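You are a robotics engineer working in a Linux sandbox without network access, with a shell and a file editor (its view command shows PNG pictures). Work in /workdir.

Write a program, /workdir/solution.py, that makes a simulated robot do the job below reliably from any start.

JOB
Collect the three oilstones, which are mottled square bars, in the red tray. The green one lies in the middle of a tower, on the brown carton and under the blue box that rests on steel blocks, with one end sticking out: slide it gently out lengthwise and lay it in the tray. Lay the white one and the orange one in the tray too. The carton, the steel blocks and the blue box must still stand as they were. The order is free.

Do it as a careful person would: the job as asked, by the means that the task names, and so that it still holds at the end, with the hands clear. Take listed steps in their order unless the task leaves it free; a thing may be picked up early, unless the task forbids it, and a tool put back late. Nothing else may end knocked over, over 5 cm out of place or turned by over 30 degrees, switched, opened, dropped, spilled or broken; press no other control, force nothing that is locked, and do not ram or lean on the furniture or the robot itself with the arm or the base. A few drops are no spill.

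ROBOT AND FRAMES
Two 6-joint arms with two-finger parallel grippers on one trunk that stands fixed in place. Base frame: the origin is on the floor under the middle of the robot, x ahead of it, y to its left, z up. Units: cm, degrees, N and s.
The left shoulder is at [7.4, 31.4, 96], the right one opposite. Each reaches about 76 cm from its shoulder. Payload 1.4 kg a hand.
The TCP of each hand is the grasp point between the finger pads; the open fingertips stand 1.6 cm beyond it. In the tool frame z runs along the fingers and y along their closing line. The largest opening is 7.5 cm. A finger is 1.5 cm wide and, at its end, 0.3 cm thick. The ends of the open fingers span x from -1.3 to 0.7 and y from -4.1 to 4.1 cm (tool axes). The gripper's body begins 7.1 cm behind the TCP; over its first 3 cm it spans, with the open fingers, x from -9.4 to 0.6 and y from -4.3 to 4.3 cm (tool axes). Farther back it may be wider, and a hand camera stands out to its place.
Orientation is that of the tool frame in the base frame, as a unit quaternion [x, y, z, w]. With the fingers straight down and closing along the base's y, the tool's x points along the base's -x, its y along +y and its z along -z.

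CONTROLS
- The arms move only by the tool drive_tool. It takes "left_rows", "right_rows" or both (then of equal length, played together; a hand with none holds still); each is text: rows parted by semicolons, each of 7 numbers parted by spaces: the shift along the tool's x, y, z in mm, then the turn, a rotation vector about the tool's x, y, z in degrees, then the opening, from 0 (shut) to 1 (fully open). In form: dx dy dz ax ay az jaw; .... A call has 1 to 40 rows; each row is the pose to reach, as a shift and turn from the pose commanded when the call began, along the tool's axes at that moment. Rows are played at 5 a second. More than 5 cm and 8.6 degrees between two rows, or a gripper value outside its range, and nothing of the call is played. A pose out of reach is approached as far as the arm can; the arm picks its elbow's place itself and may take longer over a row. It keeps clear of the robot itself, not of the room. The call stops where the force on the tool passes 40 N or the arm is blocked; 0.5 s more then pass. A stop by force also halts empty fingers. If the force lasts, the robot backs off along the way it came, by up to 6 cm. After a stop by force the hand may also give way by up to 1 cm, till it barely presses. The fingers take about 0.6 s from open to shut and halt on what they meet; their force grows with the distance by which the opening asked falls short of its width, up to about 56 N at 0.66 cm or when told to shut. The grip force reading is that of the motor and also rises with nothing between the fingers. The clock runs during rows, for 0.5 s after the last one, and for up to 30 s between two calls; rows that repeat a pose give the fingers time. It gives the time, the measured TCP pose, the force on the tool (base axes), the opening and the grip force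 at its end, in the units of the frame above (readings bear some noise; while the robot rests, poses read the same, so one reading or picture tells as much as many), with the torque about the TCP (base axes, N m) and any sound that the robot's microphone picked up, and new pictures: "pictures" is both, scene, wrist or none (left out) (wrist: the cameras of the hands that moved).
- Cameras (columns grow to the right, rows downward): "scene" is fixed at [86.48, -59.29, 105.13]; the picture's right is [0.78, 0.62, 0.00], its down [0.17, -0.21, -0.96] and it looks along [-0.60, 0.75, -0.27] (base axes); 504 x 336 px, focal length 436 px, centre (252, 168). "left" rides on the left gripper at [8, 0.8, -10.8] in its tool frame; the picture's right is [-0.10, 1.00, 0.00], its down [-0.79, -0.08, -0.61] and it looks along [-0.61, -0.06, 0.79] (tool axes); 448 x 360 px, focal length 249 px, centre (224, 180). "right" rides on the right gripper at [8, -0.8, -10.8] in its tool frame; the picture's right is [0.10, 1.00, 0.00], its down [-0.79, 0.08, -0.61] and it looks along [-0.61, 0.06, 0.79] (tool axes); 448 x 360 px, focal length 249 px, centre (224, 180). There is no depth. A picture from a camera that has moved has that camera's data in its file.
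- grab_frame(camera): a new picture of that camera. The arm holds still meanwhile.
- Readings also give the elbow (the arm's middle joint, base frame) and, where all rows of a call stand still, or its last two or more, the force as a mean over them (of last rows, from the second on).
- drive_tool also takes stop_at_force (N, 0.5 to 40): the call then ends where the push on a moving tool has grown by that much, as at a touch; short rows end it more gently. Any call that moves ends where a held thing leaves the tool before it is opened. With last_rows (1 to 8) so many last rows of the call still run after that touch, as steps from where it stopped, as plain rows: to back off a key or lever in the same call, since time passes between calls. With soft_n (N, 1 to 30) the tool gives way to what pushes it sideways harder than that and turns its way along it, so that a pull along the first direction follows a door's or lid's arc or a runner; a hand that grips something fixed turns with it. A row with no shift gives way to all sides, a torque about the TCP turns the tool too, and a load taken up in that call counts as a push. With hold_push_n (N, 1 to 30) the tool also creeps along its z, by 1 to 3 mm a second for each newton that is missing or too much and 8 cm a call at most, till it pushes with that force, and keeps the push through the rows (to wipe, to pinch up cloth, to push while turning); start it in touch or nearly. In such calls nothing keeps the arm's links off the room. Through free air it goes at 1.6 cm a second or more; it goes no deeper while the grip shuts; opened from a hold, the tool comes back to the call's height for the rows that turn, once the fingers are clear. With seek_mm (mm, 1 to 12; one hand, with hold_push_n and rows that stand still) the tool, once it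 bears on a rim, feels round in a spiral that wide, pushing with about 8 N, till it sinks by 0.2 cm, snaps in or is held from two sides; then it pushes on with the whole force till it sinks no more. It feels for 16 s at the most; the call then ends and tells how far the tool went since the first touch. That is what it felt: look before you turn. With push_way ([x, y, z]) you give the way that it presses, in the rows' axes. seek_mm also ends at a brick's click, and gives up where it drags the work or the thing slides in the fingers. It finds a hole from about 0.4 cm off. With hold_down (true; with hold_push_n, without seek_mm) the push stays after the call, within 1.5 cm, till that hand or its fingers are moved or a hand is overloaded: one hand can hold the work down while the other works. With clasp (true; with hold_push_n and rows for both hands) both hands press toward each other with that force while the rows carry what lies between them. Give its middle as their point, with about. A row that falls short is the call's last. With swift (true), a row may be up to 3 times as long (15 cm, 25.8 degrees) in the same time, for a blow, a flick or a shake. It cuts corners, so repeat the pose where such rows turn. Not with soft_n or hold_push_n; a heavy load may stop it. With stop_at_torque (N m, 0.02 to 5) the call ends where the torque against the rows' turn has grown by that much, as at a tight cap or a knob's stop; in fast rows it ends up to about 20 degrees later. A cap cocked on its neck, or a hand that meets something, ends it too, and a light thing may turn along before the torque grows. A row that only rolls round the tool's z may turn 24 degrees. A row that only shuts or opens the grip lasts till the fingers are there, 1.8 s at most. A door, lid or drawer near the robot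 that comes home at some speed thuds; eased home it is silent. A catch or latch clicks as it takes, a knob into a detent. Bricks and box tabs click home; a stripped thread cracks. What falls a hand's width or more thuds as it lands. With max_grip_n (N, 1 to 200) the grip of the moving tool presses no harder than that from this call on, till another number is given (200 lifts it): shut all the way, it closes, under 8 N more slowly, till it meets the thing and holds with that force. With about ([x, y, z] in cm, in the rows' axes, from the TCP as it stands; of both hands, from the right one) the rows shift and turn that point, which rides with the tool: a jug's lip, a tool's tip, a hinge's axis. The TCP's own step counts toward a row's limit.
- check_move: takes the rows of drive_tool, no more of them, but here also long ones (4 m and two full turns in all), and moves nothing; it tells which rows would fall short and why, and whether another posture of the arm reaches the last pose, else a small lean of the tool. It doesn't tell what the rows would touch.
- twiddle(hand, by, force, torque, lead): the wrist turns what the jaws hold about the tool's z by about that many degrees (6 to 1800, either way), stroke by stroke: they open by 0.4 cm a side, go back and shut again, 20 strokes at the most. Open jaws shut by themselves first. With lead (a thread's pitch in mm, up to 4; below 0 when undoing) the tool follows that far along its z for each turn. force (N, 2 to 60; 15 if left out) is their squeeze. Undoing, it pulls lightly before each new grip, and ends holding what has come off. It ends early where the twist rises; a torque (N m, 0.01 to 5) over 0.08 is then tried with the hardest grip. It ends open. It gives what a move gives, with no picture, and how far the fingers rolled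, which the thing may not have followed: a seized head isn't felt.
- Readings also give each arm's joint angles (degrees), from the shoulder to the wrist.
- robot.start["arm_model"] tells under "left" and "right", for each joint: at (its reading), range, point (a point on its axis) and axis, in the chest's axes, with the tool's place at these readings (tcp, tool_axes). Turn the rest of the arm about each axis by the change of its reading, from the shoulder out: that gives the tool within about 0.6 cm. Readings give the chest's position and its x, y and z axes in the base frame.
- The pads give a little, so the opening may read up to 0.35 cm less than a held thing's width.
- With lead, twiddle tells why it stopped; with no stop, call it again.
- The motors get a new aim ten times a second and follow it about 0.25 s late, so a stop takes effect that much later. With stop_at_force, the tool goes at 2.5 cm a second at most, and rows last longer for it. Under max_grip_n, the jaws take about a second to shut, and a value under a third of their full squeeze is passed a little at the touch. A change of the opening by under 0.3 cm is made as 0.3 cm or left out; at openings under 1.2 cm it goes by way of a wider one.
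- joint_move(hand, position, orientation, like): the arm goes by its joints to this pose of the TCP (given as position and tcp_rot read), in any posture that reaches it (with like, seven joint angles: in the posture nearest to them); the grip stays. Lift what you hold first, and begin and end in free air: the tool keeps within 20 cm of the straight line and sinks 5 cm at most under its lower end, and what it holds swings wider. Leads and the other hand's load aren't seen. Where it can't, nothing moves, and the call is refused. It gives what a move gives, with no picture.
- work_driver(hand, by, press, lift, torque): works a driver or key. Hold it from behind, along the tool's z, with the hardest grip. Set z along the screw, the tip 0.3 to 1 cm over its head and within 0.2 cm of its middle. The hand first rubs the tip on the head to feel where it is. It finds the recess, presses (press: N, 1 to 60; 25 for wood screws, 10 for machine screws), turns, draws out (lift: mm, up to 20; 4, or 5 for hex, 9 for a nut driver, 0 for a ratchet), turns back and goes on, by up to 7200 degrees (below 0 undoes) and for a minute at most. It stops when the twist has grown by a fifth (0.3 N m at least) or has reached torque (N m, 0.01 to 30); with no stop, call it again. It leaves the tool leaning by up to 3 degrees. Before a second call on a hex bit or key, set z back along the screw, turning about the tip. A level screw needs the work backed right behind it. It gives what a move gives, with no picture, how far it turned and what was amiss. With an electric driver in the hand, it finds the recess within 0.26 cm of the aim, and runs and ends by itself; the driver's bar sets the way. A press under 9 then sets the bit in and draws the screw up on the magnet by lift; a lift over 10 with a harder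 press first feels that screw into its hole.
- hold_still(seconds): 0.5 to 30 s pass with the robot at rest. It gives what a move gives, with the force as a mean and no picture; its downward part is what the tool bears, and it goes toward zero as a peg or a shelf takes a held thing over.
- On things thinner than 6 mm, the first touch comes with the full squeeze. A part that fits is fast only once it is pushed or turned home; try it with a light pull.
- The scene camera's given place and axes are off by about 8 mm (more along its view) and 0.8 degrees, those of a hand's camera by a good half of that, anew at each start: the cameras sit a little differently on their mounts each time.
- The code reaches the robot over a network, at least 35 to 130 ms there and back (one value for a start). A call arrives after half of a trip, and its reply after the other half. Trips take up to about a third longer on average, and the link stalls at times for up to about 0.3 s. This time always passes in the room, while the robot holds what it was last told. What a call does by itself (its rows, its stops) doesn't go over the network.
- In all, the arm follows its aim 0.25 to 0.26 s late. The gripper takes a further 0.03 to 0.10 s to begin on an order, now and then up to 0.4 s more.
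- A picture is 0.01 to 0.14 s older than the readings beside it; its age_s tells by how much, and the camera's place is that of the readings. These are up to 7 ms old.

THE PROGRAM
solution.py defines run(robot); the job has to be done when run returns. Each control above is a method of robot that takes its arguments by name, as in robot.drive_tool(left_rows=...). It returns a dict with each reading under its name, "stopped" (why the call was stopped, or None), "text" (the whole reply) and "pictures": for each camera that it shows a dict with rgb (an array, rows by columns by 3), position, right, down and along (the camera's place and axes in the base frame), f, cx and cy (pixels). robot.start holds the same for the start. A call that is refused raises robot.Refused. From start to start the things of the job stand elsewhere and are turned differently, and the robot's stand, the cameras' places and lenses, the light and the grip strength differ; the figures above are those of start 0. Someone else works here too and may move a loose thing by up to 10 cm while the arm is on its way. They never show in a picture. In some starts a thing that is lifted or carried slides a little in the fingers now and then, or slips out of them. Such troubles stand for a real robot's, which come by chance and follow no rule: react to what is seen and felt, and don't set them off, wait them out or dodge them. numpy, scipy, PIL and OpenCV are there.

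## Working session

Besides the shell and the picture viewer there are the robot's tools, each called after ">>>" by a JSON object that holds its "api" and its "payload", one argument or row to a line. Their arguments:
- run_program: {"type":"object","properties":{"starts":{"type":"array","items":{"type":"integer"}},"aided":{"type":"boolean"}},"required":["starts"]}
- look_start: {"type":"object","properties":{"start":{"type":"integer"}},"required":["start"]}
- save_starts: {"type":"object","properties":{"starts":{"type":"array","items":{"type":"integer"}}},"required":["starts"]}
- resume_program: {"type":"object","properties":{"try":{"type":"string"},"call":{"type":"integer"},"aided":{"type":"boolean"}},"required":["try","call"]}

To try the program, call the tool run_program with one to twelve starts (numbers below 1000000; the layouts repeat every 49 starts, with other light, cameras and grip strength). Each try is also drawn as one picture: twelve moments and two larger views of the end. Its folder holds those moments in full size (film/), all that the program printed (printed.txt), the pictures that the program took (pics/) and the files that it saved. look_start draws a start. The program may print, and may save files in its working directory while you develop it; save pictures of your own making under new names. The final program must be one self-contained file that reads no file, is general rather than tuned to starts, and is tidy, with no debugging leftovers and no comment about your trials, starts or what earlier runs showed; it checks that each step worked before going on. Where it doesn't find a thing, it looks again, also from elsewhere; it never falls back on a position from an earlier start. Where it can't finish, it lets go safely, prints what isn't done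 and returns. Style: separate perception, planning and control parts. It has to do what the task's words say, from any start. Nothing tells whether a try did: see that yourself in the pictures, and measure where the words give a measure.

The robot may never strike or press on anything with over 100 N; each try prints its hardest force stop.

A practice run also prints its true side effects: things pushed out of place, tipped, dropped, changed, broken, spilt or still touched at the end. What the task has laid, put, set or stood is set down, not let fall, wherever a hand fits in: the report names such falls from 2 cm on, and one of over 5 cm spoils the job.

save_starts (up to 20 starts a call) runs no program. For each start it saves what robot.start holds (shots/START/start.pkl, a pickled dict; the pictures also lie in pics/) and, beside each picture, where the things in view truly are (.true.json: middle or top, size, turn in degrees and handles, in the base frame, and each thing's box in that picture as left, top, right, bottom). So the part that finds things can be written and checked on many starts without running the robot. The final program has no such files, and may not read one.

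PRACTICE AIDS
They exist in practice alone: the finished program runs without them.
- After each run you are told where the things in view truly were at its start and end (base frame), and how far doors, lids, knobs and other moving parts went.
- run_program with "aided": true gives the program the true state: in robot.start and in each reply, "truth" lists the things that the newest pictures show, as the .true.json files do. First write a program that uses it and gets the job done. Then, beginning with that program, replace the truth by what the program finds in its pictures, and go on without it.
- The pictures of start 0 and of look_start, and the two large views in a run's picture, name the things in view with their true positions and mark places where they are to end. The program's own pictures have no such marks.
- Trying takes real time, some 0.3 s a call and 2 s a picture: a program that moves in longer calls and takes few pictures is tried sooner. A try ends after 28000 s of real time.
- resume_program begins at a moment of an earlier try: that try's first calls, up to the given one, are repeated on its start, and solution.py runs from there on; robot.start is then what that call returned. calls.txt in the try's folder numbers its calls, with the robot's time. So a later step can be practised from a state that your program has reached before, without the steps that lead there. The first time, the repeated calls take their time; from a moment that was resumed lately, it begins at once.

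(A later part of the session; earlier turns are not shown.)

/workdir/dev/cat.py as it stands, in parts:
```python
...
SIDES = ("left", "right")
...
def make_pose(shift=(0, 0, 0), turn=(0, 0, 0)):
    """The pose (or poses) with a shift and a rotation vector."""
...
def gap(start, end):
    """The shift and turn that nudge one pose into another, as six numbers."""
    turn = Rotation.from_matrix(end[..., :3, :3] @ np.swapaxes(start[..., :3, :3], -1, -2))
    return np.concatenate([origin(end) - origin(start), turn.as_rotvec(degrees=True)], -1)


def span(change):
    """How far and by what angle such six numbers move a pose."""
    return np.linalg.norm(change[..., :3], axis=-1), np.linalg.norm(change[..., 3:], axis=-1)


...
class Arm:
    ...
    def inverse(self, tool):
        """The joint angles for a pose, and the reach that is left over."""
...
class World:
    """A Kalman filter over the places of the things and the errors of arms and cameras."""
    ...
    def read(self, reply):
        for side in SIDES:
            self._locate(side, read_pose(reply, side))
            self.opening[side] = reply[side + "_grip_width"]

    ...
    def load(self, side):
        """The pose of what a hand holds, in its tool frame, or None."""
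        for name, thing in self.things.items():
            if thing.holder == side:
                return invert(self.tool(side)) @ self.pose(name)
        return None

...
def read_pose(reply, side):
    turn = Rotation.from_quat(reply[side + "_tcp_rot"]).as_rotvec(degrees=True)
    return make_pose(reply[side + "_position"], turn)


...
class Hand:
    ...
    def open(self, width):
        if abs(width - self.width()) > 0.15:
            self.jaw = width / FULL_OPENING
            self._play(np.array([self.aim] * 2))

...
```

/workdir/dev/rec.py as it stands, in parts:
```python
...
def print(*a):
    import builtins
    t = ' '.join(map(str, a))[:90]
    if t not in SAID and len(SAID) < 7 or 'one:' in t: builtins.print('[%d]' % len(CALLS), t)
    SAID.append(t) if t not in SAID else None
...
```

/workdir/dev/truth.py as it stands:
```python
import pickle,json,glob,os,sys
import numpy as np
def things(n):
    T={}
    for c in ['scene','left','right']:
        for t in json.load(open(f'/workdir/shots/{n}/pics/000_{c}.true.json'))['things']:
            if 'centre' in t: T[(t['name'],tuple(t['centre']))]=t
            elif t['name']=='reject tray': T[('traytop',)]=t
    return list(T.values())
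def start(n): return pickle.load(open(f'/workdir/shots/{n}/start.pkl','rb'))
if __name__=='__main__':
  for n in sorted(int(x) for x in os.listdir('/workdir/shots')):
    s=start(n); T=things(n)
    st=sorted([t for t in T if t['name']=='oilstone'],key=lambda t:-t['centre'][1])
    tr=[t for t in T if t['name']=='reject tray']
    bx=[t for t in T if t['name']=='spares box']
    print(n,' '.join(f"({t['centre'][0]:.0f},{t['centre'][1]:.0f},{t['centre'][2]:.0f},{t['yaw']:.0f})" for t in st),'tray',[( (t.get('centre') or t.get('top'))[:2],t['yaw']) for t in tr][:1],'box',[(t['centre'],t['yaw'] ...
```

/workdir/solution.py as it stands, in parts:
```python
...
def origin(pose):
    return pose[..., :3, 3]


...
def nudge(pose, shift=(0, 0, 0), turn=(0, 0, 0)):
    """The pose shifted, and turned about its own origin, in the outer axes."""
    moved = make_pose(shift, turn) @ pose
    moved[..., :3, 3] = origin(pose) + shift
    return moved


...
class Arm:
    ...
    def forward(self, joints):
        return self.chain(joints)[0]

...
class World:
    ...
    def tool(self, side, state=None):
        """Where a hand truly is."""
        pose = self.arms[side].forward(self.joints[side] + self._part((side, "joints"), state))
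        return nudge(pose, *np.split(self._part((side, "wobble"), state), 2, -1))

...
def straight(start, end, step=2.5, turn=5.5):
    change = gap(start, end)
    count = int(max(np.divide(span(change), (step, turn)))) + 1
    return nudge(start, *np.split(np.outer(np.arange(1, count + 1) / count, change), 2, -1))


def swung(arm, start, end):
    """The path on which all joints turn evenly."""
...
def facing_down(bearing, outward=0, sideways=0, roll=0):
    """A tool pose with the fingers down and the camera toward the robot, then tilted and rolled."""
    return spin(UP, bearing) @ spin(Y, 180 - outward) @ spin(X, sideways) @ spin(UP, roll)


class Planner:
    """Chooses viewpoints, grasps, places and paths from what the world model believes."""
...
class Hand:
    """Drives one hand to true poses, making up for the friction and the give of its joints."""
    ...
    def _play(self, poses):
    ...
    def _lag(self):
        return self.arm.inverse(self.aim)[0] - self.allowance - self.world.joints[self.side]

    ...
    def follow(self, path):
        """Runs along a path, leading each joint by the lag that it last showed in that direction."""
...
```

```bash
cd /workdir && cat dev/moves.py; python3 - <<'E'
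import pickle,numpy as np
np.set_printoptions(precision=1,suppress=True,linewidth=200)
for run,a,b in (('013_start45',113,120),('013_start7',90,118)):
    start,CALLS,SNAPS,EV=pickle.load(open('runs/%s/log.pkl'%run,'rb'))
    print(start['arm_model']['left']['range'], start['arm_model']['right']['range'])
    for k in range(a,b):
        n,kw,r=CALLS[k]
        if n!='drive_tool': continue
        s='left' if 'left_rows' in kw else 'right'
        print(k+1,s[0],len(kw[s+'_rows'].split(';')),np.array(r[s+'_position']),np.array(r[s+'_joint angles']),np.array(r[s+'_ft_force']),np.array(r[s+'_elbow']), r['text'][:100].replace('\n',' '))
E
```

```text
# moves.py RUN [a b]: when did things truly move
import sys,pickle,numpy as np
np.set_printoptions(precision=1,suppress=True)
L=pickle.load(open('/workdir/runs/%s/log.pkl'%sys.argv[1],'rb')); a,b=(map(int,sys.argv[2:4])) if len(sys.argv)>2 else (0,9999)
last={}
for k,(name,kw,r) in enumerate([('start',{},L[0])]+L[1]):
    out=[]
    for t in r.get('truth') or []:
        if 'centre' not in t or t['name'].startswith('steel'): continue
        v=np.r_[t['centre'],t['yaw']]; seen=last.setdefault(t['name'],[])
        if not any(np.abs(v-s)[:3].max()<0.25 and abs((v[3]-s[3]+90)%180-90)<2 for s in seen):
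            out.append('%s %s'%(t['name'][-6:],v)); seen.append(v)
    if out and a<=k<=b: print(k,'%.0fs'%r.get('time_s',0),name[:4],'; '.join(out))
[[-148.0, 173.0], [-88.0, 118.0], [0.0, 0.0], [2.0, 175.0], [-88.0, 88.0], [2.0, 178.0], [-118.0, 118.0]] [[-148.0, 173.0], [-88.0, 118.0], [0.0, 0.0], [2.0, 175.0], [-88.0, 88.0], [2.0, 178.0], [-118.0, 118.0]]
114 r 39 [54.2 16.  82. ] [ 49.9  80.1   0.   76.6 -70.8 129.4  88.7] [-3.8 -6.1  5.6] [ 24.1  -8.6 100.6] time_s: 238.0 left_position: [24.99, 44.63, 99.32] left_tcp_rot: [-0.371, 0.928, -0.015, 0.022] left
115 r 1 [54.1 15.7 81.5] [ 49.6  80.    0.   77.6 -70.9 128.6  89. ] [ 1.4  1.7 -1.9] [ 24.2  -8.7 100.6] time_s: 238.8 left_position: [24.99, 44.63, 99.32] left_tcp_rot: [-0.371, 0.928, -0.015, 0.022] left
116 r 1 [54.2 15.6 81.7] [ 49.5  79.9   0.   77.6 -71.  129.1  88.8] [ 1.8  2.2 -4. ] [ 24.2  -8.7 100.6] time_s: 239.7 left_position: [24.99, 44.63, 99.32] left_tcp_rot: [-0.371, 0.928, -0.015, 0.022] left
117 r 1 [54.3 15.7 82.4] [ 49.5  79.4   0.   77.5 -71.3 129.   88.9] [-2.  -2.   0.3] [ 24.1  -8.7 100.9] time_s: 240.5 left_position: [24.99, 44.62, 99.32] left_tcp_rot: [-0.371, 0.928, -0.015, 0.022] left
118 r 1 [54.6 16.1 84.7] [ 49.4  77.3   0.   77.5 -71.3 128.4  88.9] [ 2.7  4.1 -3.5] [ 24.   -8.9 101.8] time_s: 241.3 left_position: [24.99, 44.62, 99.32] left_tcp_rot: [-0.371, 0.928, -0.015, 0.022] left
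119 r 16 [44.2 16.9 96.4] [49.4 40.5  0.  66.3 24.2 95.1 43.1] [-5.9 -7.9 -1.7] [ 18.5 -15.5 116.1] time_s: 246.0 left_position: [24.99, 44.62, 99.32] left_tcp_rot: [-0.371, 0.928, -0.015, 0.022] left
[[-148.0, 173.0], [-88.0, 118.0], [0.0, 0.0], [2.0, 175.0], [-88.0, 88.0], [2.0, 178.0], [-118.0, 118.0]] [[-148.0, 173.0], [-88.0, 118.0], [0.0, 0.0], [2.0, 175.0], [-88.0, 88.0], [2.0, 178.0], [-118.0, 118.0]]
91 l 29 [60.  13.3 82.2] [ 32.2  73.9   0.   94.  -83.  134.  -91.2] [-4.7  3.2  5.6] [ 29.1  15.4 103.3] time_s: 197.8 left_position: [60.03, 13.31, 82.2] left_tcp_rot: [0.42, 0.54, 0.557, 0.472] left_ft_f
92 l 1 [60.2 13.6 82.2] [ 31.9  73.8   0.   94.1 -83.  133.7 -91.2] [ 1.2 -1.6 -0.3] [ 29.2  15.6 103.4] time_s: 198.7 left_position: [60.18, 13.56, 82.25] left_tcp_rot: [0.42, 0.54, 0.557, 0.472] left_ft_
93 l 1 [60.  13.7 82. ] [ 31.7  73.7   0.   94.9 -83.4 133.2 -91.2] [ 3.2 -2.8 -4.9] [ 29.3  15.6 103.4] time_s: 199.5 left_position: [60.01, 13.72, 82.03] left_tcp_rot: [0.423, 0.539, 0.556, 0.471] left_f
94 l 1 [60.3 13.6 82.7] [ 31.7  73.2   0.   94.5 -83.4 133.2 -90.7] [-1.1  1.4 -0.6] [ 29.2  15.7 103.6] time_s: 200.4 left_position: [60.29, 13.61, 82.67] left_tcp_rot: [0.415, 0.54, 0.555, 0.478] left_ft
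95 l 1 [60.3 13.6 82.7] [ 31.7  73.2   0.   94.5 -83.5 133.2 -91.1] [ 3.7 -4.1 -6. ] [ 29.2  15.7 103.6] time_s: 201.2 left_position: [60.26, 13.64, 82.71] left_tcp_rot: [0.417, 0.538, 0.556, 0.477] left_f
97 l 4 [60.  17.3 82.7] [ 27.9  71.7   0.  100.4 -87.7 129.8 -90.9] [ 2.3 -2.4 -3.2] [ 29.9  17.3 104.3] time_s: 204.1 left_position: [59.99, 17.32, 82.65] left_tcp_rot: [0.415, 0.539, 0.559, 0.474] left_f
98 l 1 [60.1 17.6 82.7] [ 27.4  71.4   0.  100.8 -87.6 129.1 -90.3] [ 1.9 -1.9 -4.3] [ 30.   17.6 104.4] time_s: 204.9 left_position: [60.11, 17.65, 82.66] left_tcp_rot: [0.414, 0.54, 0.555, 0.478] left_ft
99 l 1 [60.2 17.6 83. ] [ 27.4  71.2   0.  100.5 -87.6 129.1 -90.7] [-0.8  0.3 -1.4] [ 30.   17.6 104.5] time_s: 205.8 left_position: [60.25, 17.55, 82.96] left_tcp_rot: [0.414, 0.537, 0.558, 0.478] left_f
100 l 1 [60.2 17.6 83. ] [ 27.4  71.1   0.  100.7 -87.6 129.2 -90.8] [ 3.1 -2.2 -6. ] [ 30.   17.6 104.5] time_s: 206.9 left_position: [60.17, 17.6, 82.99] left_tcp_rot: [0.415, 0.538, 0.559, 0.476] left_ft
101 l 1 [60.5 17.5 83.3] [ 27.3  71.1   0.  100.  -87.6 129.1 -91.1] [-0.8 -0.2 -1.1] [ 30.   17.6 104.5] time_s: 207.7 left_position: [60.45, 17.52, 83.35] left_tcp_rot: [0.411, 0.535, 0.561, 0.479] left_f
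103 l 3 [60.5 17.6 83.4] [ 27.2  71.1   0.  100.  -87.6 129.1 -91. ] [ 0.6 -1.1 -4.3] [ 30.   17.7 104.6] time_s: 210.5 left_position: [60.49, 17.64, 83.36] left_tcp_rot: [0.41, 0.536, 0.561, 0.479] left_ft
104 l 1 [60.5 17.7 83.4] [ 27.1  71.1   0.  100.  -87.6 129.  -91. ] [ 2.1 -1.  -3.2] [ 30.   17.7 104.6] time_s: 211.3 left_position: [60.5, 17.69, 83.36] left_tcp_rot: [0.41, 0.536, 0.561, 0.479] left_ft_
105 l 1 [60.5 17.7 83.4] [ 27.1  71.1   0.  100.  -87.6 129.1 -91. ] [ 1.  -2.  -2.6] [ 30.   17.7 104.6] time_s: 212.2 left_position: [60.5, 17.69, 83.36] left_tcp_rot: [0.41, 0.536, 0.561, 0.479] left_ft_
106 l 1 [60.5 17.7 83.3] [ 27.   70.9   0.  100.3 -87.6 128.7 -90.4] [ 4.  -2.3 -6.7] [ 30.   17.8 104.6] time_s: 213.0 left_position: [60.49, 17.72, 83.32] left_tcp_rot: [0.409, 0.538, 0.557, 0.483] left_f
107 l 1 [60.5 17.8 83.3] [ 27.   71.    0.  100.3 -87.7 128.7 -90.7] [ 0.4 -1.1 -2. ] [ 30.   17.8 104.6] time_s: 213.9 left_position: [60.49, 17.75, 83.32] left_tcp_rot: [0.41, 0.537, 0.559, 0.481] left_ft
108 l 7 [60.9 15.4 84.3] [ 29.6  72.5   0.   95.  -87.5 131.9 -90.8] [-1.1  2.   3.5] [ 29.6  16.6 103.9] time_s: 214.8 left_position: [60.85, 15.37, 84.32] left_tcp_rot: [0.384, 0.536, 0.562, 0.499] left_f
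109 l 1 [60.6 15.5 83.3] [ 29.6  73.7   0.   94.9 -87.6 132.  -91.6] [-0.1 -0.3  0.3] [ 29.8  16.5 103.4] time_s: 215.6 left_position: [60.6, 15.49, 83.33] left_tcp_rot: [0.395, 0.535, 0.565, 0.489] left_ft
110 l 1 [60.5 15.6 82.7] [ 29.6  74.4   0.   94.9 -87.6 132.1 -91.1] [-2.3  2.6  4.1] [ 29.8  16.4 103.1] time_s: 216.5 left_position: [60.49, 15.57, 82.68] left_tcp_rot: [0.396, 0.538, 0.563, 0.487] left_f
111 l 24 [60.3 16.  82.2] [ 29.3  74.3   0.   95.8 -87.6 132.1 -90. ] [-1.  -0.3  1.3] [ 29.9  16.6 103.1] time_s: 218.1 left_position: [60.31, 16.03, 82.23] left_tcp_rot: [0.394, 0.544, 0.559, 0.486] left_f
113 l 17 [61.2 16.3 82.8] [ 28.2  74.7   0.   94.5 -87.7 129.8 -92.9] [-2.9  0.8  3.3] [ 30.2  17.  103. ] time_s: 219.6 left_position: [61.18, 16.32, 82.82] left_tcp_rot: [0.408, 0.527, 0.568, 0.483] left_f
114 l 1 [61.2 16.2 82.8] [ 28.3  75.    0.   93.9 -87.7 129.9 -92.8] [-5.7  2.5  6.5] [ 30.2  17.  102.8] time_s: 220.6 left_position: [61.25, 16.2, 82.84] left_tcp_rot: [0.405, 0.526, 0.569, 0.485] left_ft
115 l 1 [61.1 16.4 82.4] [ 28.2  75.3   0.   94.3 -87.8 129.9 -92.8] [ 2.1 -2.2 -0.2] [ 30.3  17.  102.7] time_s: 221.4 left_position: [61.12, 16.38, 82.43] left_tcp_rot: [0.409, 0.527, 0.569, 0.481] left_f
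116 l 1 [60.9 16.5 82.1] [ 28.2  75.3   0.   94.9 -87.7 129.9 -92.8] [ 1.1 -1.8 -0.4] [ 30.3  17.  102.7] time_s: 222.4 left_position: [60.92, 16.46, 82.08] left_tcp_rot: [0.413, 0.528, 0.568, 0.477] left_f
117 l 1 [61.  16.4 82.2] [ 28.2  75.2   0.   94.8 -87.7 129.9 -92.8] [-3.6  1.4  2.9] [ 30.3  17.  102.7] time_s: 223.3 left_position: [61.0, 16.43, 82.21] left_tcp_rot: [0.412, 0.528, 0.568, 0.478] left_ft
118 l 31 [61.1 16.6 82.3] [ 28.   75.2   0.   94.6 -87.9 129.8 -92.2] [-2.6  0.4  1.2] [ 30.3  17.1 102.7] time_s: 224.9 left_position: [61.07, 16.57, 82.28] left_tcp_rot: [0.406, 0.53, 0.567, 0.482] left_ft
```

View /workdir/runs/013_start7/film.png

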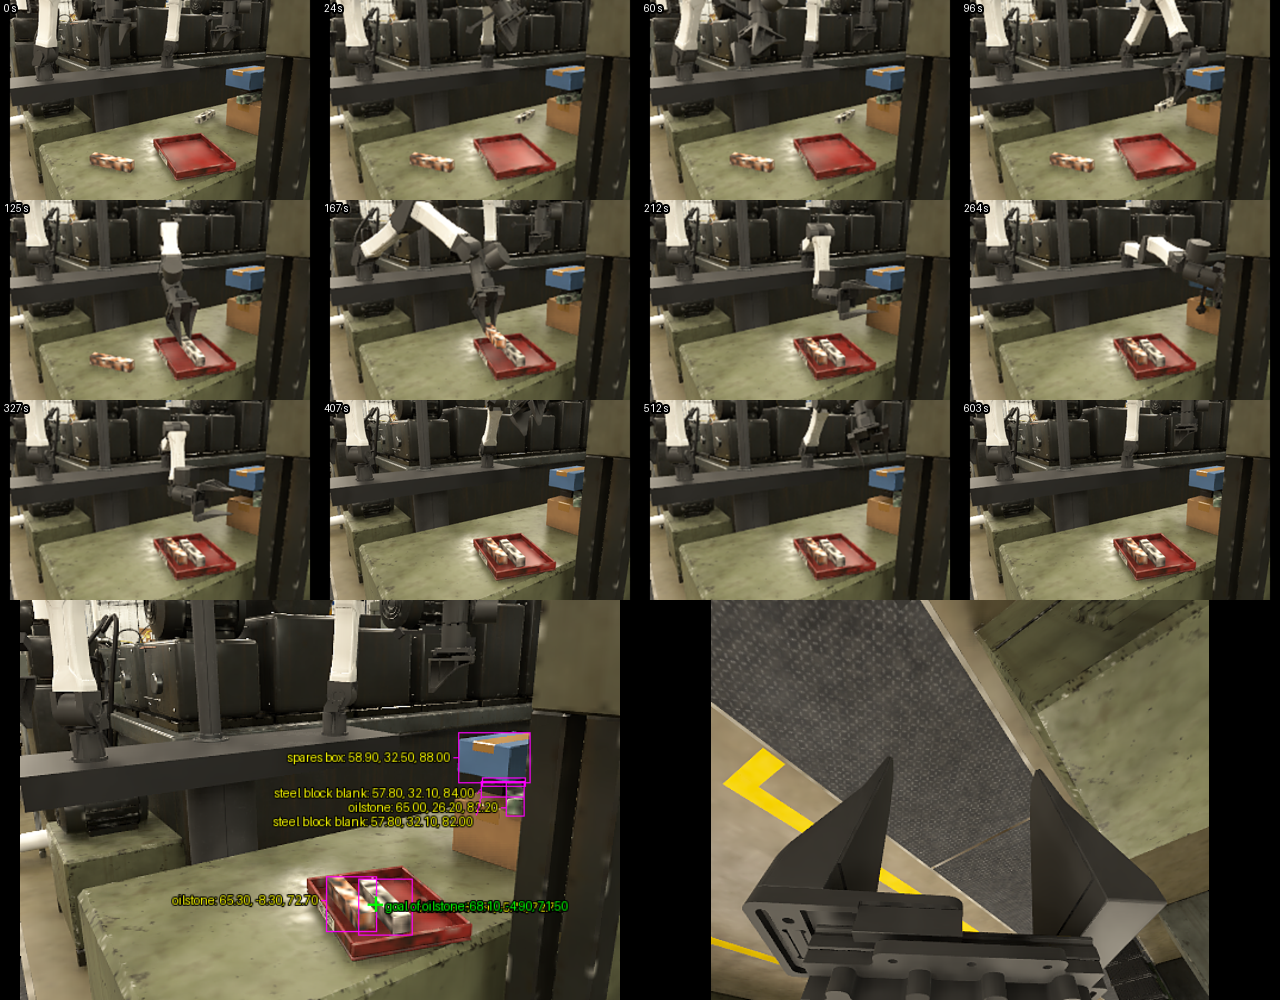

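```bash
cd /workdir && python3 - <<'E'
import pickle,numpy as np,re,glob,collections
np.set_printoptions(precision=1,suppress=True,linewidth=200)
C=collections.Counter(); ex={}
for f in sorted(glob.glob('runs/01[23]*/log.pkl')):
    start,CALLS,SNAPS,EV=pickle.load(open(f,'rb')); out=[]
    for k,(n,kw,r) in enumerate(CALLS):
        if n!='drive_tool': continue
        for l in r['text'].split('\n'):
            if re.match(r'(time_s|left_|right_|chest|truth)',l): continue
            key=re.sub(r'[-\d.]+','#',l)[:150]; C[key]+=1; ex.setdefault(key,(f,k+1,l[:400]))
            if 'short' in l or 'reach' in l: out.append(k+1)
    print(f,out[:25])
for k,v in C.most_common(20): print(v,ex[k])
print(CALLS[5][2].keys())
E
```

```text
runs/012_start0/log.pkl []
runs/012_start12/log.pkl []
runs/012_start22/log.pkl []
runs/012_start26/log.pkl []
runs/012_start4/log.pkl []
runs/012_start44/log.pkl []
runs/012_start5/log.pkl []
runs/012_start6/log.pkl []
runs/013_start10/log.pkl [363, 367, 369, 373, 429, 435, 439, 456, 460]
runs/013_start13/log.pkl []
runs/013_start16/log.pkl []
runs/013_start26/log.pkl []
runs/013_start28/log.pkl []
runs/013_start30/log.pkl []
runs/013_start45/log.pkl [107, 220, 225, 227, 233, 235, 241, 242, 244, 245, 250, 253, 254, 259, 260, 262, 263, 268, 269, 271, 276, 278, 283, 285, 290]
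runs/013_start7/log.pkl [57, 84, 103, 108, 111, 113, 118, 120, 125, 127, 132, 133, 135, 140, 142, 147, 149, 154, 156, 161, 163, 168, 170, 175, 177]
1513 ('runs/012_start0/log.pkl', 2, "left joints allow a turn about the tool's z of: [120.0, -120.0]")
1125 ('runs/012_start0/log.pkl', 3, "right joints allow a turn about the tool's z of: [120.0, -120.0]")
87 ('runs/013_start10/log.pkl', 361, 'stops so far: 1')
38 ('runs/013_start45/log.pkl', 241, 'right hand out of reach, approached as far as the arm can: row 1 (row 1: joint 3, 4 at its end (1 is at the shoulder); short by 2.2 cm and 1.0 degrees)')
27 ('runs/013_start45/log.pkl', 278, 'right hand out of reach, approached as far as the arm can: row 2 (row 2: joint 3, 4, 5 at its end (1 is at the shoulder); short by 1.4 cm and 4.0 degrees)')
20 ('runs/013_start10/log.pkl', 369, 'left hand out of reach, approached as far as the arm can: row 1 (row 1: the arm is stretched; short by 3.6 cm and 6.0 degrees)')
14 ('runs/013_start10/log.pkl', 363, 'left hand out of reach, approached as far as the arm can: row 1 (row 1: joint 3 at its end (1 is at the shoulder); short by 1.0 cm and 2.0 degrees)')
14 ('runs/013_start45/log.pkl', 220, 'right hand out of reach, approached as far as the arm can: row 19 (row 19: joint 4 at its end (1 is at the shoulder); short by 1.0 cm and 6.0 degrees)')
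6 ('runs/012_start26/log.pkl', 75, 'stopped in row 2 (left hand): the held thing left the tool; the commanded pose is now the measured one')
2 ('runs/012_start22/log.pkl', 130, 'stopped in row 6 (right hand): the held thing left the tool; the commanded pose is now the measured one')
2 ('runs/013_start10/log.pkl', 361, 'stopped in row 13 (left hand): the arm was blocked; the commanded pose is now the measured one')
2 ('runs/013_start45/log.pkl', 107, "right hand out of reach, approached as far as the arm can: row 1 (row 1: the arm can't take that pose from this posture; short by 0.0 cm and 3.0 degrees)")
1 ('runs/013_start10/log.pkl', 460, 'left hand out of reach, approached as far as the arm can: row 1 (row 1: joint 3, 4 at its end (1 is at the shoulder); short by 2.2 cm and 1.0 degrees)')
1 ('runs/013_start7/log.pkl', 57, "left hand out of reach, approached as far as the arm can: row 1 (row 1: the arm can't take that pose from this posture; short by 0.0 cm and 4.0 degrees)")
dict_keys(['stopped', 'text', 'time_s', 'left_position', 'left_tcp_rot', 'left_ft_force', 'left_wrist_torque', 'left_grip_width', 'left_grasp_force', 'left_joint angles', 'left_elbow', 'right_position', 'right_tcp_rot', 'right_ft_force', 'right_wrist_torque', 'right_grip_width', 'right_grasp_force', 'right_joint angles', 'right_elbow', "left joints allow a turn about the tool's z of", 'chest position', 'chest axes', 'truth', 'pictures'])
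```

```bash
cd /workdir && grep -l joint_move -r dev runs/*/calls.txt 2>/dev/null | head; cat > dev/aims.py <<'E'
# aims.py RUN a b : commanded joints (as the program believed) against readings
exec(open('/workdir/dev/pt.py').read())
np.set_printoptions(precision=1)
run,a,b=sys.argv[1],int(sys.argv[2]),int(sys.argv[3])
start,CALLS,SNAPS,EV=pickle.load(open('/workdir/runs/%s/log.pkl'%run,'rb')); w=World(start); aim={s:read_pose(start,s) for s in SIDES}
for k,(n,kw,r) in enumerate(CALLS,1):
    if n!='drive_tool': continue
    s='left' if 'left_rows' in kw else 'right'; rows=np.array([[float(x) for x in t.split()] for t in kw[s+'_rows'].split(';')])
    P=aim[s]@make_pose(rows[:,:3]/10,rows[:,3:6]); aim[s]=read_pose(r,s) if r['stopped'] else P[-1]
    if a<=k<=b:
        q,reach=w.arms[s].inverse(P); m=w.arms[s].inverse(read_pose(r,s))[0]
        t=[l for l in r['text'].split('\n') if 'out of reach' in l or 'stopped' in l]
        print(k,s[0],len(rows),'jaw%.2f'%rows[-1,6],q[-1],'reach %.2f/%.2f'%(reach[-1],reach.min()),'lag',q[-1]-m,np.array(r[s+'_ft_force']),t[0][-110:] if t else '')
E
python3 dev/aims.py 013_start45 100 110; echo; python3 dev/aims.py 013_start7 52 60; echo;  python3 dev/aims.py 013_start7 78 86
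```

```text
100 r 1 jaw0.00 [ 36.   70.2  50.8  28.2 114.2 -98.7] reach 2.67/2.67 lag [-0.1  0.5 -2.3 -0.1  1.5  0. ] [ 1.5  0.9 -1.5] 
101 r 1 jaw0.00 [ 36.6  70.3  50.   28.8 114.4 -98.2] reach 2.56/2.56 lag [-0.1  0.2 -1.7 -0.4  1.1  0.2] [ -9.9 -10.6   0.3] 
102 r 9 jaw0.00 [ 36.3  76.4  49.4  21.9 113.4 -98.3] reach 2.48/2.48 lag [-0.3  0.6 -2.3 -0.6  0.3  0.2] [-6.9 -5.3  1.4] 
103 r 1 jaw0.00 [ 36.2  77.   49.4  22.5 113.2 -98.3] reach 2.48/2.48 lag [-0.3  1.2 -2.3  0.4  0.3  0.2] [-9.1 -7.2  2.9] 
104 r 1 jaw0.00 [ 36.1  77.7  49.4  22.9 114.2 -98.3] reach 2.48/2.48 lag [-0.4  1.3 -1.1 -0.5  1.1  0.1] [-4.1 -2.6  3.9] 
105 r 1 jaw0.00 [ 36.   77.7  50.6  22.2 113.4 -98.8] reach 2.65/2.65 lag [-0.5  1.4 -0.2 -0.8  0.4 -0.2] [0.8 1.6 2.4] 
106 r 1 jaw0.00 [ 36.   78.4  51.1  23.3 112.5 -98.7] reach 2.71/2.71 lag [-0.5  2.1  0.1  0.4 -0.5  0.1] [1.8 1.8 5.4] 
107 r 2 jaw0.56 [ 36.   78.4  51.1  23.3 112.5 -98.7] reach 2.71/2.71 lag [-0.6  2.4  0.4  0.9 -0.5  0.1] [-1.5 -0.6  1. ] as the arm can: row 1 (row 1: the arm can't take that pose from this posture; short by 0.0 cm and 3.0 degrees)
108 r 8 jaw0.56 [ 36.1  68.6  50.1  28.6 112.5 -98.7] reach 2.57/2.57 lag [-0.5  2.7 -9.8  9.  -0.5  0.1] [ 2.1  1.8 -4.2] 
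109 r 1 jaw0.56 [ 36.7  70.5  50.1  29.  112.5 -98.6] reach 2.57/2.57 lag [ -0.2   4.5 -10.1   9.4  -0.6   0.2] [-3.8 -3.9  1.7] 

52 l 9 jaw0.00 [ 35.   75.1  50.7   1.1 107.8  11.2] reach 2.66/2.66 lag [-0.   0.4 -0.1 -1.6  0.1 -0.2] [-12.5   8.1   2.8] 
53 l 1 jaw0.00 [ 34.7  75.4  51.7   1.6 107.2  11.1] reach 2.80/2.80 lag [-0.1  0.7  0.4 -0.1 -0.4 -0.1] [ 2.6 -3.   1.3] 
54 l 1 jaw0.00 [ 35.1  75.7  52.1   2.  106.7  11.6] reach 2.87/2.87 lag [ 0.2  0.8  0.6  1.2 -0.8  0.1] [-7.2  4.5  4. ] 
55 l 1 jaw0.00 [ 34.7  75.8  52.3   1.6 106.4  11.2] reach 2.90/2.90 lag [-0.1  1.   0.2  1.4 -0.9 -0.1] [-5.   1.7  2.8] 
56 l 1 jaw0.00 [ 34.7  76.6  52.9   1.2 106.2  11.3] reach 2.97/2.97 lag [-0.1  1.6  0.9  1.2 -1.1 -0.1] [-1.   0.7  3.8] 
57 l 2 jaw0.44 [ 34.7  76.6  52.9   1.2 106.2  11.3] reach 2.97/2.97 lag [-0.2  1.7  0.9  1.3 -1.3  0. ] [-1.9  0.5  0.5] as the arm can: row 1 (row 1: the arm can't take that pose from this posture; short by 0.0 cm and 4.0 degrees)
58 l 8 jaw0.44 [ 34.7  67.4  52.    6.7 106.5  11.3] reach 2.85/2.85 lag [ -0.3   2.7 -10.7  10.7  -1.1   0. ] [ 4.2 -2.  -3.7] 
60 l 27 jaw0.44 [-39.4   0.7 101.6  76.7  93.2  -0.5] reach 14.43/6.32 lag [  5.5   4.6 -13.3  10.4   4.1   4.7] [-2.6 -3.6 -3.1] 

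78 r 1 jaw0.00 [ 28.2  58.   63.3  19.2 118.5  35.3] reach 4.75/4.75 lag [-0.1 -1.9 -0.2 -1.6  1.  -0.5] [ 1.6  0.7 -3.5] 
79 r 10 jaw0.00 [ 28.3  66.2  63.3  12.4 118.4  35.3] reach 4.75/4.75 lag [ 0.   0.4 -0.9 -1.6  0.8 -0.3] [-4.4 -1.8  0.1] 
80 r 1 jaw0.00 [ 28.6  66.5  64.4  13.2 117.7  36.1] reach 4.96/4.96 lag [ 0.1  0.4  0.2 -0.8  0.2  0.1] [-1.8 -1.9  2.7] 
81 r 1 jaw0.00 [ 28.2  66.5  64.7  13.3 117.6  35.6] reach 5.02/5.02 lag [-0.1  0.4  0.4 -0.3 -0.  -0.3] [1.2 1.1 0.6] 
82 r 1 jaw0.00 [ 28.6  66.5  65.   13.7 117.3  35.6] reach 5.06/5.06 lag [ 0.1  0.4  0.5  0.3 -0.2 -0.2] [1.2 0.3 1.7] 
83 r 1 jaw0.00 [ 28.6  67.3  65.4  14.4 116.6  35.6] reach 5.15/5.15 lag [ 0.2  1.2  0.7  1.1 -0.8  0. ] [-6.  -1.9  3.4] 
84 r 2 jaw0.44 [ 28.6  67.3  65.4  14.4 116.6  35.6] reach 5.15/5.15 lag [ 0.1  1.3  0.7  1.2 -1.   0. ] [ 0.7  1.2 -0.2] as the arm can: row 1 (row 1: the arm can't take that pose from this posture; short by 0.0 cm and 3.0 degrees)
85 r 8 jaw0.44 [ 28.6  58.8  63.   20.9 116.6  35.6] reach 4.69/4.69 lag [-0.2  1.9 -7.5  7.2 -1.  -0.1] [-0.6  0.2 -1.9] 
```

```bash
cd /workdir && cat > dev/rel.py <<'E'
exec(open('/workdir/dev/pt.py').read())
np.set_printoptions(precision=1)
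for f in sorted(glob.glob('/workdir/runs/01[23]*/log.pkl')):
    start,CALLS,SNAPS,EV=pickle.load(open(f,'rb')); aim={s:read_pose(start,s) for s in SIDES}; L=[]
    for k,(n,kw,r) in enumerate(CALLS,1):
        if n!='drive_tool': continue
        s='left' if 'left_rows' in kw else 'right'; rows=np.array([[float(x) for x in t.split()] for t in kw[s+'_rows'].split(';')])
        P=aim[s]@make_pose(rows[:,:3]/10,rows[:,3:6]); aim[s]=read_pose(r,s) if r['stopped'] else P[-1]
        L.append((k,s,rows[-1,6],gap(read_pose(r,s),aim[s]),'out of reach' in r['text'],r[s+'_grip_width'],r['time_s'],np.array(r[s+'_wrist_torque'])))
    for i in range(1,len(L)-3):
        if L[i-1][2]==0 and L[i][2]>0 and L[i-1][1]==L[i][1] and L[i-1][5]>2 and L[i][0]<170:
            print(f[14:25],L[i][0],L[i][1][0],'OUT' if L[i][4] else '   ','dt%.1f'%(L[i][6]-L[i-1][6]),'before',L[i-1][3][[2,3,4,5]],'%.1f'%span(L[i-1][3])[1],'open',L[i][3][[2,3,4,5]],'%.1f'%span(L[i][3])[1],'next',L[i+1][3][[2,3,4,5]],'tq%.2f'%np.linalg.norm(L[i-1][7]))
E
python3 dev/rel.py
```

```text
012_start0/ 41 l     dt1.2 before [-0.7  0.7  0.5 -0.3] 0.9 open [-0.4  0.3  0.1 -0.3] 0.5 next [ 1.  -0.3 -1.2 -0.1] tq0.09
012_start0/ 67 r     dt1.3 before [-0.7 -0.5  0.7  0.2] 0.9 open [-0.5 -0.4  0.5  0.2] 0.7 next [ 1.1  1.  -0.9  0.2] tq0.05
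012_start0/ 113 l     dt1.6 before [-0.6 -0.2 -0.2 -0.6] 0.7 open [-0.6 -0.1 -0.3 -0.7] 0.8 next [ 0.7 -0.3 -1.1 -0.3] tq0.08
012_start0/ 136 l     dt1.2 before [-1.   0.7  0.7 -0. ] 1.0 open [-1.   0.5  0.6 -0. ] 0.8 next [ 1.  -0.3 -1.2  0.1] tq0.24
012_start12 40 r     dt0.9 before [-0.3 -0.5  0.   0.2] 0.5 open [-0.3 -0.5  0.   0.2] 0.5 next [ 0.9  0.1 -1.3  0.1] tq0.26
012_start12 64 r     dt1.2 before [-0.3  0.3  0.7 -0. ] 0.7 open [-0.3  0.2  0.7 -0. ] 0.8 next [ 1.1  0.6 -1.  -0.2] tq0.17
012_start12 106 r     dt1.1 before [ 0.   0.6  0.2 -0.1] 0.7 open [ 0.1  0.4  0.2 -0. ] 0.4 next [ 0.9  0.1 -1.3 -0. ] tq0.11
012_start22 44 l     dt1.6 before [-0.6  0.1  0.   0. ] 0.1 open [-0.7  0.1  0.2  0. ] 0.2 next [ 0.8 -0.2 -0.4 -0. ] tq0.03
012_start22 78 r     dt1.2 before [-0.3  0.   1.   0.2] 1.0 open [-0.3 -0.   1.1  0.2] 1.2 next [ 1.5  0.7 -1.   0.1] tq0.10
012_start22 114 l     dt1.4 before [-0.5  0.4  0.6 -0.2] 0.7 open [-0.6  0.5  0.6 -0.2] 0.8 next [ 1.  -0.8 -1.2 -0.2] tq0.07
012_start22 165 r     dt1.2 before [-1.5 -0.8  2.1 -0.4] 2.2 open [-1.2 -0.5  1.5 -0.4] 1.6 next [ 1.4  0.4 -1.  -0.2] tq0.31
012_start26 56 r     dt1.2 before [-0.8  0.1  0.7  0. ] 0.7 open [-0.7  0.1  0.7  0. ] 0.7 next [ 1.7  0.9 -1.3 -0. ] tq0.11
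012_start26 109 l     dt1.4 before [-1.3  0.7  1.1  0.1] 1.3 open [-1.3  0.7  1.1  0.1] 1.3 next [ 1.2 -0.5 -0.9  0.1] tq0.20
012_start4/ 53 r     dt1.2 before [-0.8 -0.3  0.6 -0.1] 0.7 open [-0.4 -0.   0.3 -0. ] 0.3 next [ 0.9  0.4 -1.  -0.1] tq0.10
012_start4/ 101 r     dt1.0 before [-0.9 -0.6  0.9 -0. ] 1.1 open [-0.8 -0.6  0.9 -0. ] 1.1 next [ 1.3  0.8 -1.2 -0.1] tq0.09
012_start4/ 144 r     dt1.2 before [ 0.   0.6 -0.   0.1] 0.6 open [0.1 0.7 0.  0.2] 0.7 next [ 0.8 -0.1 -1.1  0. ] tq0.10
012_start44 62 l     dt1.2 before [-0.2 -0.3 -0.5  0.4] 0.7 open [-0.2 -0.3 -0.5  0.3] 0.7 next [ 1.2 -0.8 -1.1  0.1] tq0.12
012_start44 94 r     dt1.3 before [-0.9 -0.2  1.  -0.9] 1.3 open [-0.7 -0.1  0.6 -0.9] 1.1 next [ 1.3  0.5 -0.9 -0.7] tq0.17
012_start44 129 l     dt1.2 before [-0.6  0.2  0.7 -0.1] 0.7 open [-0.6 -0.   0.5 -0.3] 0.5 next [ 1.1 -0.6 -1.2  0.1] tq0.14
012_start44 158 l     dt2.1 before [0.4 0.4 0.4 0. ] 0.6 open [ 0.4  0.4  0.4 -0.1] 0.6 next [ 1.3 -0.8 -1.   0. ] tq0.19
012_start5/ 49 r     dt1.3 before [-1.  -1.   1.2 -0.1] 1.5 open [-0.9 -0.6  1.  -0.1] 1.2 next [ 1.1  0.2 -1.1 -0.1] tq0.09
012_start5/ 80 r     dt1.3 before [-2.5 -1.7  4.1  0.4] 4.4 open [-2.1 -1.7  3.7  0.1] 4.1 next [ 1.1  0.8 -0.7  0.1] tq0.42
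012_start5/ 112 r     dt1.3 before [-0.5 -0.1  0.6 -0. ] 0.7 open [-0.5 -0.1  0.6 -0. ] 0.7 next [ 0.8 -0.4 -1.  -0.1] tq0.11
012_start5/ 138 r     dt1.2 before [-0.7 -0.3  0.6 -0.1] 0.7 open [-0.7 -0.3  0.6 -0.1] 0.7 next [ 1.   0.3 -1.2 -0.1] tq0.14
012_start6/ 59 l     dt1.2 before [-0.8  0.3  0.6 -0.2] 0.7 open [-0.6  0.3  0.6 -0.1] 0.6 next [ 1.3 -0.8 -1.  -0.2] tq0.18
012_start6/ 96 r     dt1.6 before [-0.8 -1.2  1.  -0. ] 1.6 open [-0.8 -1.2  1.3 -0. ] 1.8 next [ 1.9  0.7 -1.5 -0.3] tq0.22
012_start6/ 138 l     dt1.2 before [-0.7 -0.1  0.7 -0.5] 0.8 open [-0.6  0.1  1.  -0.4] 1.0 next [ 0.8 -1.  -1.  -0.2] tq0.13
012_start6/ 163 r     dt1.4 before [-0.1 -0.9  0.1 -0.5] 1.0 open [-0.2 -0.9  0.1 -0.5] 1.0 next [ 1.4  0.5 -1.4 -0.5] tq0.28
013_start10 45 r     dt1.1 before [-0.9  0.2  0.6 -0.2] 0.6 open [-0.8  0.1  0.6 -0.2] 0.6 next [ 1.5  0.8 -1.4 -0. ] tq0.17
013_start13 51 r     dt1.0 before [ 0.6 -0.1  0.1  0.1] 0.2 open [ 0.6 -0.1 -0.   0.1] 0.2 next [ 1.4  0.3 -1.1  0.1] tq0.08
013_start13 78 r     dt2.0 before [ 0.  -0.2  0.7  0.2] 0.7 open [ 0.  -0.2  0.7  0.2] 0.7 next [ 1.3  0.5 -1.   0.1] tq0.26
013_start13 115 l     dt1.2 before [-0.1  0.4  0.5  0.1] 0.7 open [-0.1  0.4  0.3  0.1] 0.5 next [ 0.7 -0.3 -0.9  0.2] tq0.04
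013_start13 140 l     dt1.4 before [-1.4  1.2  1.6  0. ] 2.0 open [-1.5  1.3  1.7 -0.1] 2.1 next [ 1.7 -0.5 -1.4 -0.1] tq0.11
013_start16 39 l     dt1.9 before [-0.9  0.9  0.7  0.4] 1.3 open [-1.   1.1  0.7  0.4] 1.4 next [ 1.1 -0.7 -1.   0.2] tq0.08
013_start16 70 r     dt1.7 before [-1.3 -1.8  1.   0.1] 2.0 open [-1.4 -1.7  0.9  0.1] 1.9 next [ 0.9  0.2 -1.  -0. ] tq0.43
013_start16 122 l     dt1.3 before [-1.4 -0.7  0.5  0.2] 0.9 open [-0.8 -0.7  0.2  0.2] 0.7 next [ 0.9 -1.4 -0.3  0.2] tq0.05
013_start26 59 l     dt0.9 before [0.5 0.3 0.1 0.2] 0.4 open [ 0.7 -0.1 -0.5  0.2] 0.6 next [ 1.6 -0.7 -1.2 -0.2] tq0.18
013_start26 87 r     dt1.1 before [-0.3  0.3  1.2 -0.2] 1.3 open [-0.2  0.2  1.2 -0.3] 1.3 next [ 1.7  0.9 -1.1 -0.2] tq0.13
013_start26 128 l     dt1.1 before [-0.4 -0.3  0.4  0.2] 0.6 open [-0.3 -0.1  0.2 -0. ] 0.3 next [ 1.2 -0.9 -0.8 -0. ] tq0.14
013_start26 156 r     dt1.1 before [-0.5  0.3  0.2 -0.6] 0.7 open [-0.5  0.1  0.6 -0.7] 0.9 next [ 1.6  0.9 -1.3 -0.5] tq0.09
013_start28 43 l     dt1.2 before [-0.9  0.7  1.4 -0. ] 1.6 open [-0.9  0.7  1.4 -0. ] 1.6 next [ 0.9 -0.8 -1.   0. ] tq0.08
013_start28 69 r     dt1.2 before [-0.7 -0.2  0.5 -0.1] 0.6 open [-0.6 -0.1  0.4 -0.1] 0.5 next [ 1.1  0.6 -0.9 -0.1] tq0.21
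013_start28 106 l     dt1.1 before [-0.5  0.3 -0.2  0.2] 0.4 open [-0.7  1.2  0.8  0.3] 1.4 next [ 1.4 -0.7 -1.2  0.1] tq0.21
013_start30 40 r     dt1.2 before [-0.7 -0.  -0.1 -0.5] 0.5 open [-0.6 -0.  -0.3 -0.5] 0.5 next [ 1.7  0.7 -1.8 -0.4] tq0.21
013_start30 67 r     dt1.2 before [-0.4 -0.  -0.2 -0.2] 0.3 open [-0.5  0.   0.  -0.2] 0.2 next [ 1.1  0.4 -1.1 -0.2] tq0.11
013_start30 111 l     dt1.2 before [-1.5 -0.3  1.2  0.3] 1.3 open [-1.  -0.2  0.9  0.2] 0.9 next [ 1.  -0.9 -0.8 -0.1] tq0.12
013_start30 139 r     dt1.3 before [-0.4  0.1 -0.2 -0.1] 0.3 open [-0.4 -0.  -0.2 -0.2] 0.3 next [ 1.2  0.3 -1.2 -0.1] tq0.08
013_start45 75 l     dt1.2 before [-0.9  0.5  1.  -0.1] 1.1 open [-0.7  0.4  0.6 -0.1] 0.7 next [ 1.3 -0.5 -1.2 -0.3] tq0.11
013_start45 107 r OUT dt1.9 before [-2.5 -1.2  2.4 -0.3] 2.7 open [-3.  -1.8  3.3 -0.4] 3.8 next [ 1.3 -0.7  1.8 -0.2] tq0.66
013_start7/ 57 l OUT dt1.5 before [-2.8  1.6  3.4 -0.8] 3.9 open [-2.9  1.5  3.7 -0.9] 4.1 next [ 1.3  1.   2.6 -0.6] tq0.17
013_start7/ 84 r OUT dt1.7 before [-1.8 -0.9  3.   0.6] 3.1 open [-2.  -0.8  3.2  0.6] 3.4 next [ 1.2 -0.2  1.8  0.5] tq0.34
```

```bash
cd /workdir; cat src/*.py > solution.py; cat >> solution.py <<'E'

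def run(robot):
    np.set_printoptions(precision=2, suppress=True, linewidth=170)
    w = World(robot.start); P = Planner(w); h = Hand(robot, w, "left")
    def show(t): print(t, gap(h.arm.forward(w.joints["left"]), h.aim), h._lag())
    base = nudge(facing_down(0, 35), [45, 35, 105])
    h.follow(swung(h.arm, w.tool("left"), base)); show("base")
    h._play(straight(h.aim, nudge(h.aim, [45, 0, 5]))); show("far")
    h._play(straight(h.aim, nudge(h.aim, [-30, 0, 0]))); show("back")
    for k in range(2):
        now = h.arm.forward(w.joints["left"]); q = w.joints["left"]
        r = robot.joint_move(hand="left", position=list(origin(now)), orientation=list(Rotation.from_matrix(now[:3, :3]).as_quat()), like=list(np.insert(q, 2, 0)))
        w.read(r); h.aim = now; show("jm %.1f" % r["time_s"]); print([l for l in r["text"].split("\n") if not l.startswith(("left_", "right_", "chest", "truth"))])
        h._play(straight(h.aim, nudge(h.aim, [0, 0, 4]))); show("up")
        h._play(straight(h.aim, nudge(h.aim, [0, 0, -4]))); show("down")
        h._play(straight(h.aim, nudge(h.aim, [0, -15, 0], [0, 0, 20]))); show("side")
    print(robot.check_move(left_rows="0 0 10 0 0 0 1")["text"]); print(robot.check_move(left_rows="0 0 10 0 0 0 1; 0 0 600 0 0 0 1"))
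E
```

```text
(no output)
```

>>> {"api": "run_program", "payload": {
  "starts": [0],
  "aided": true
}}

```text
start 0: the program ran to its end; ended at 18 s after 13 calls; force stops 0; side effects: none; picture: runs/014_start0/film.png
truly, at the start (base frame, cm): oilstone middle [57.5, 39.9, 82.2], turned -90.0 degrees; reject tray top [48.9, 6.1, 71.5], turned 156.0 degrees; oilstone middle [53.6, 23.8, 72.2], turned 7.0 degrees; oilstone middle [50.0, -18.7, 72.2], turned -103.0 degrees; spares box middle [52.5, 46.0, 88.0], turned -90.0 degrees; steel block blank middle [52.5, 46.0, 84.0], turned -90.0 degrees; steel block blank middle [52.5, 46.0, 82.0], turned -90.0 degrees; reject tray middle [48.9, 6.1, 72.2], turned 156.0 degrees; carton middle [57.0, 44.0, 76.0], turned -85.0 degrees; steel block blank middle [61.5, 46.0, 84.0], turned -90.0 degrees; steel block blank middle [61.5, 46.0, 82.0], turned -90.0 degrees
truly, at the end (base frame, cm): oilstone middle [57.5, 39.9, 82.2], turned -90.0 degrees; reject tray top [48.9, 6.1, 71.5], turned 156.0 degrees; oilstone middle [53.6, 23.8, 72.2], turned 7.0 degrees; oilstone middle [50.0, -18.7, 72.2], turned -103.0 degrees; spares box middle [52.5, 46.0, 88.0], turned -90.0 degrees; reject tray middle [48.9, 6.1, 72.2], turned 156.0 degrees
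base [ 0.26 -0.32  0.35 -0.23 -0.62 -0.18] [ 0.42  0.07 -0.64 -0.05 -0.13  0.37]
far [32.53 -0.05  2.72  0.11  1.2   0.28] [ 2.73 17.06 -7.2  -8.81  1.92  2.32]
back [32.2  -0.22  3.51 -0.3   0.58 -0.69] [ 11.54  78.57 -96.92  17.91   6.03   9.08]
jm 9.3 [-0.    0.   -0.01 -0.    0.   -0.  ] [ 0.   -0.01  0.03 -0.02  0.    0.  ]
['time_s: 9.3']
up [ 0.05  0.07  0.13 -0.04  0.11  0.11] [-0.14  0.37 -0.57  0.32 -0.02 -0.03]
down [-0.03 -0.02 -0.1   0.04 -0.11 -0.11] [-0.   -0.25  0.4  -0.26 -0.06 -0.09]
side [0.11 0.07 0.22 0.23 0.01 0.46] [-0.13  0.49 -0.86  0.65  0.29  0.28]
jm 14.3 [-0.    0.01  0.01  0.04 -0.03 -0.09] [ 0.   -0.04  0.02 -0.03  0.01 -0.11]
['time_s: 14.3']
up [ 0.03 -0.1   0.27  0.12  0.13 -0.07] [ 0.18  0.6  -1.16  0.79  0.06  0.11]
down [-0.11 -0.07 -0.14 -0.08 -0.16 -0.02] [ 0.36 -0.31  0.57 -0.27  0.15  0.35]
side [ 0.05 -6.35  0.21  0.32 -0.25  8.97] [  6.83  18.3  -22.27  15.23   0.22  19.32]
every row is in reach
{'stopped': None, 'text': 'every row is in reach', 'every row is in reach': '', 'truth': [{'name': 'oilstone', 'centre': [57.5, 39.9, 82.2], 'size': [12.0, 2.5, 2.5], 'yaw': -90.0, 'tilt': 0, 'foot_top_z': [81.0, 83.5]}, {'name': 'reject tray', 'top': [48.9, 6.1, 71.5], 'size': [18.4, 14.4], 'yaw': 156.0}, {'name': 'oilstone', 'centre': [53.6, 23.8, 72.2], 'size': [12.0, 2.5, 2.5], 'yaw': 7.0, 'tilt': 0, 'foot_top_z': [71.0, 73.5]}, {'name': 'oilstone', 'centre': [50.0, -18.7, 72.2], 'size': [12.0, 2.5, 2.5], 'yaw': -103.0, 'tilt': 0, 'foot_top_z': [71.0, 73.5]}, {'name': 'spares box', 'centre': [52.5, 46.0, 88.0], 'size': [16.0, 11.0, 6.0], 'yaw': -90.0, 'tilt': 0, 'foot_top_z': [85.0, 91.0]}, {'name': 'reject tray', 'centre': [48.9, 6.1, 72.2], 'size': [20.0, 16.0, 2.4], 'yaw': 156.0, 'tilt': 0, 'foot_top_z': [71.0, 73.4]}], 'pictures':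 {}}
```

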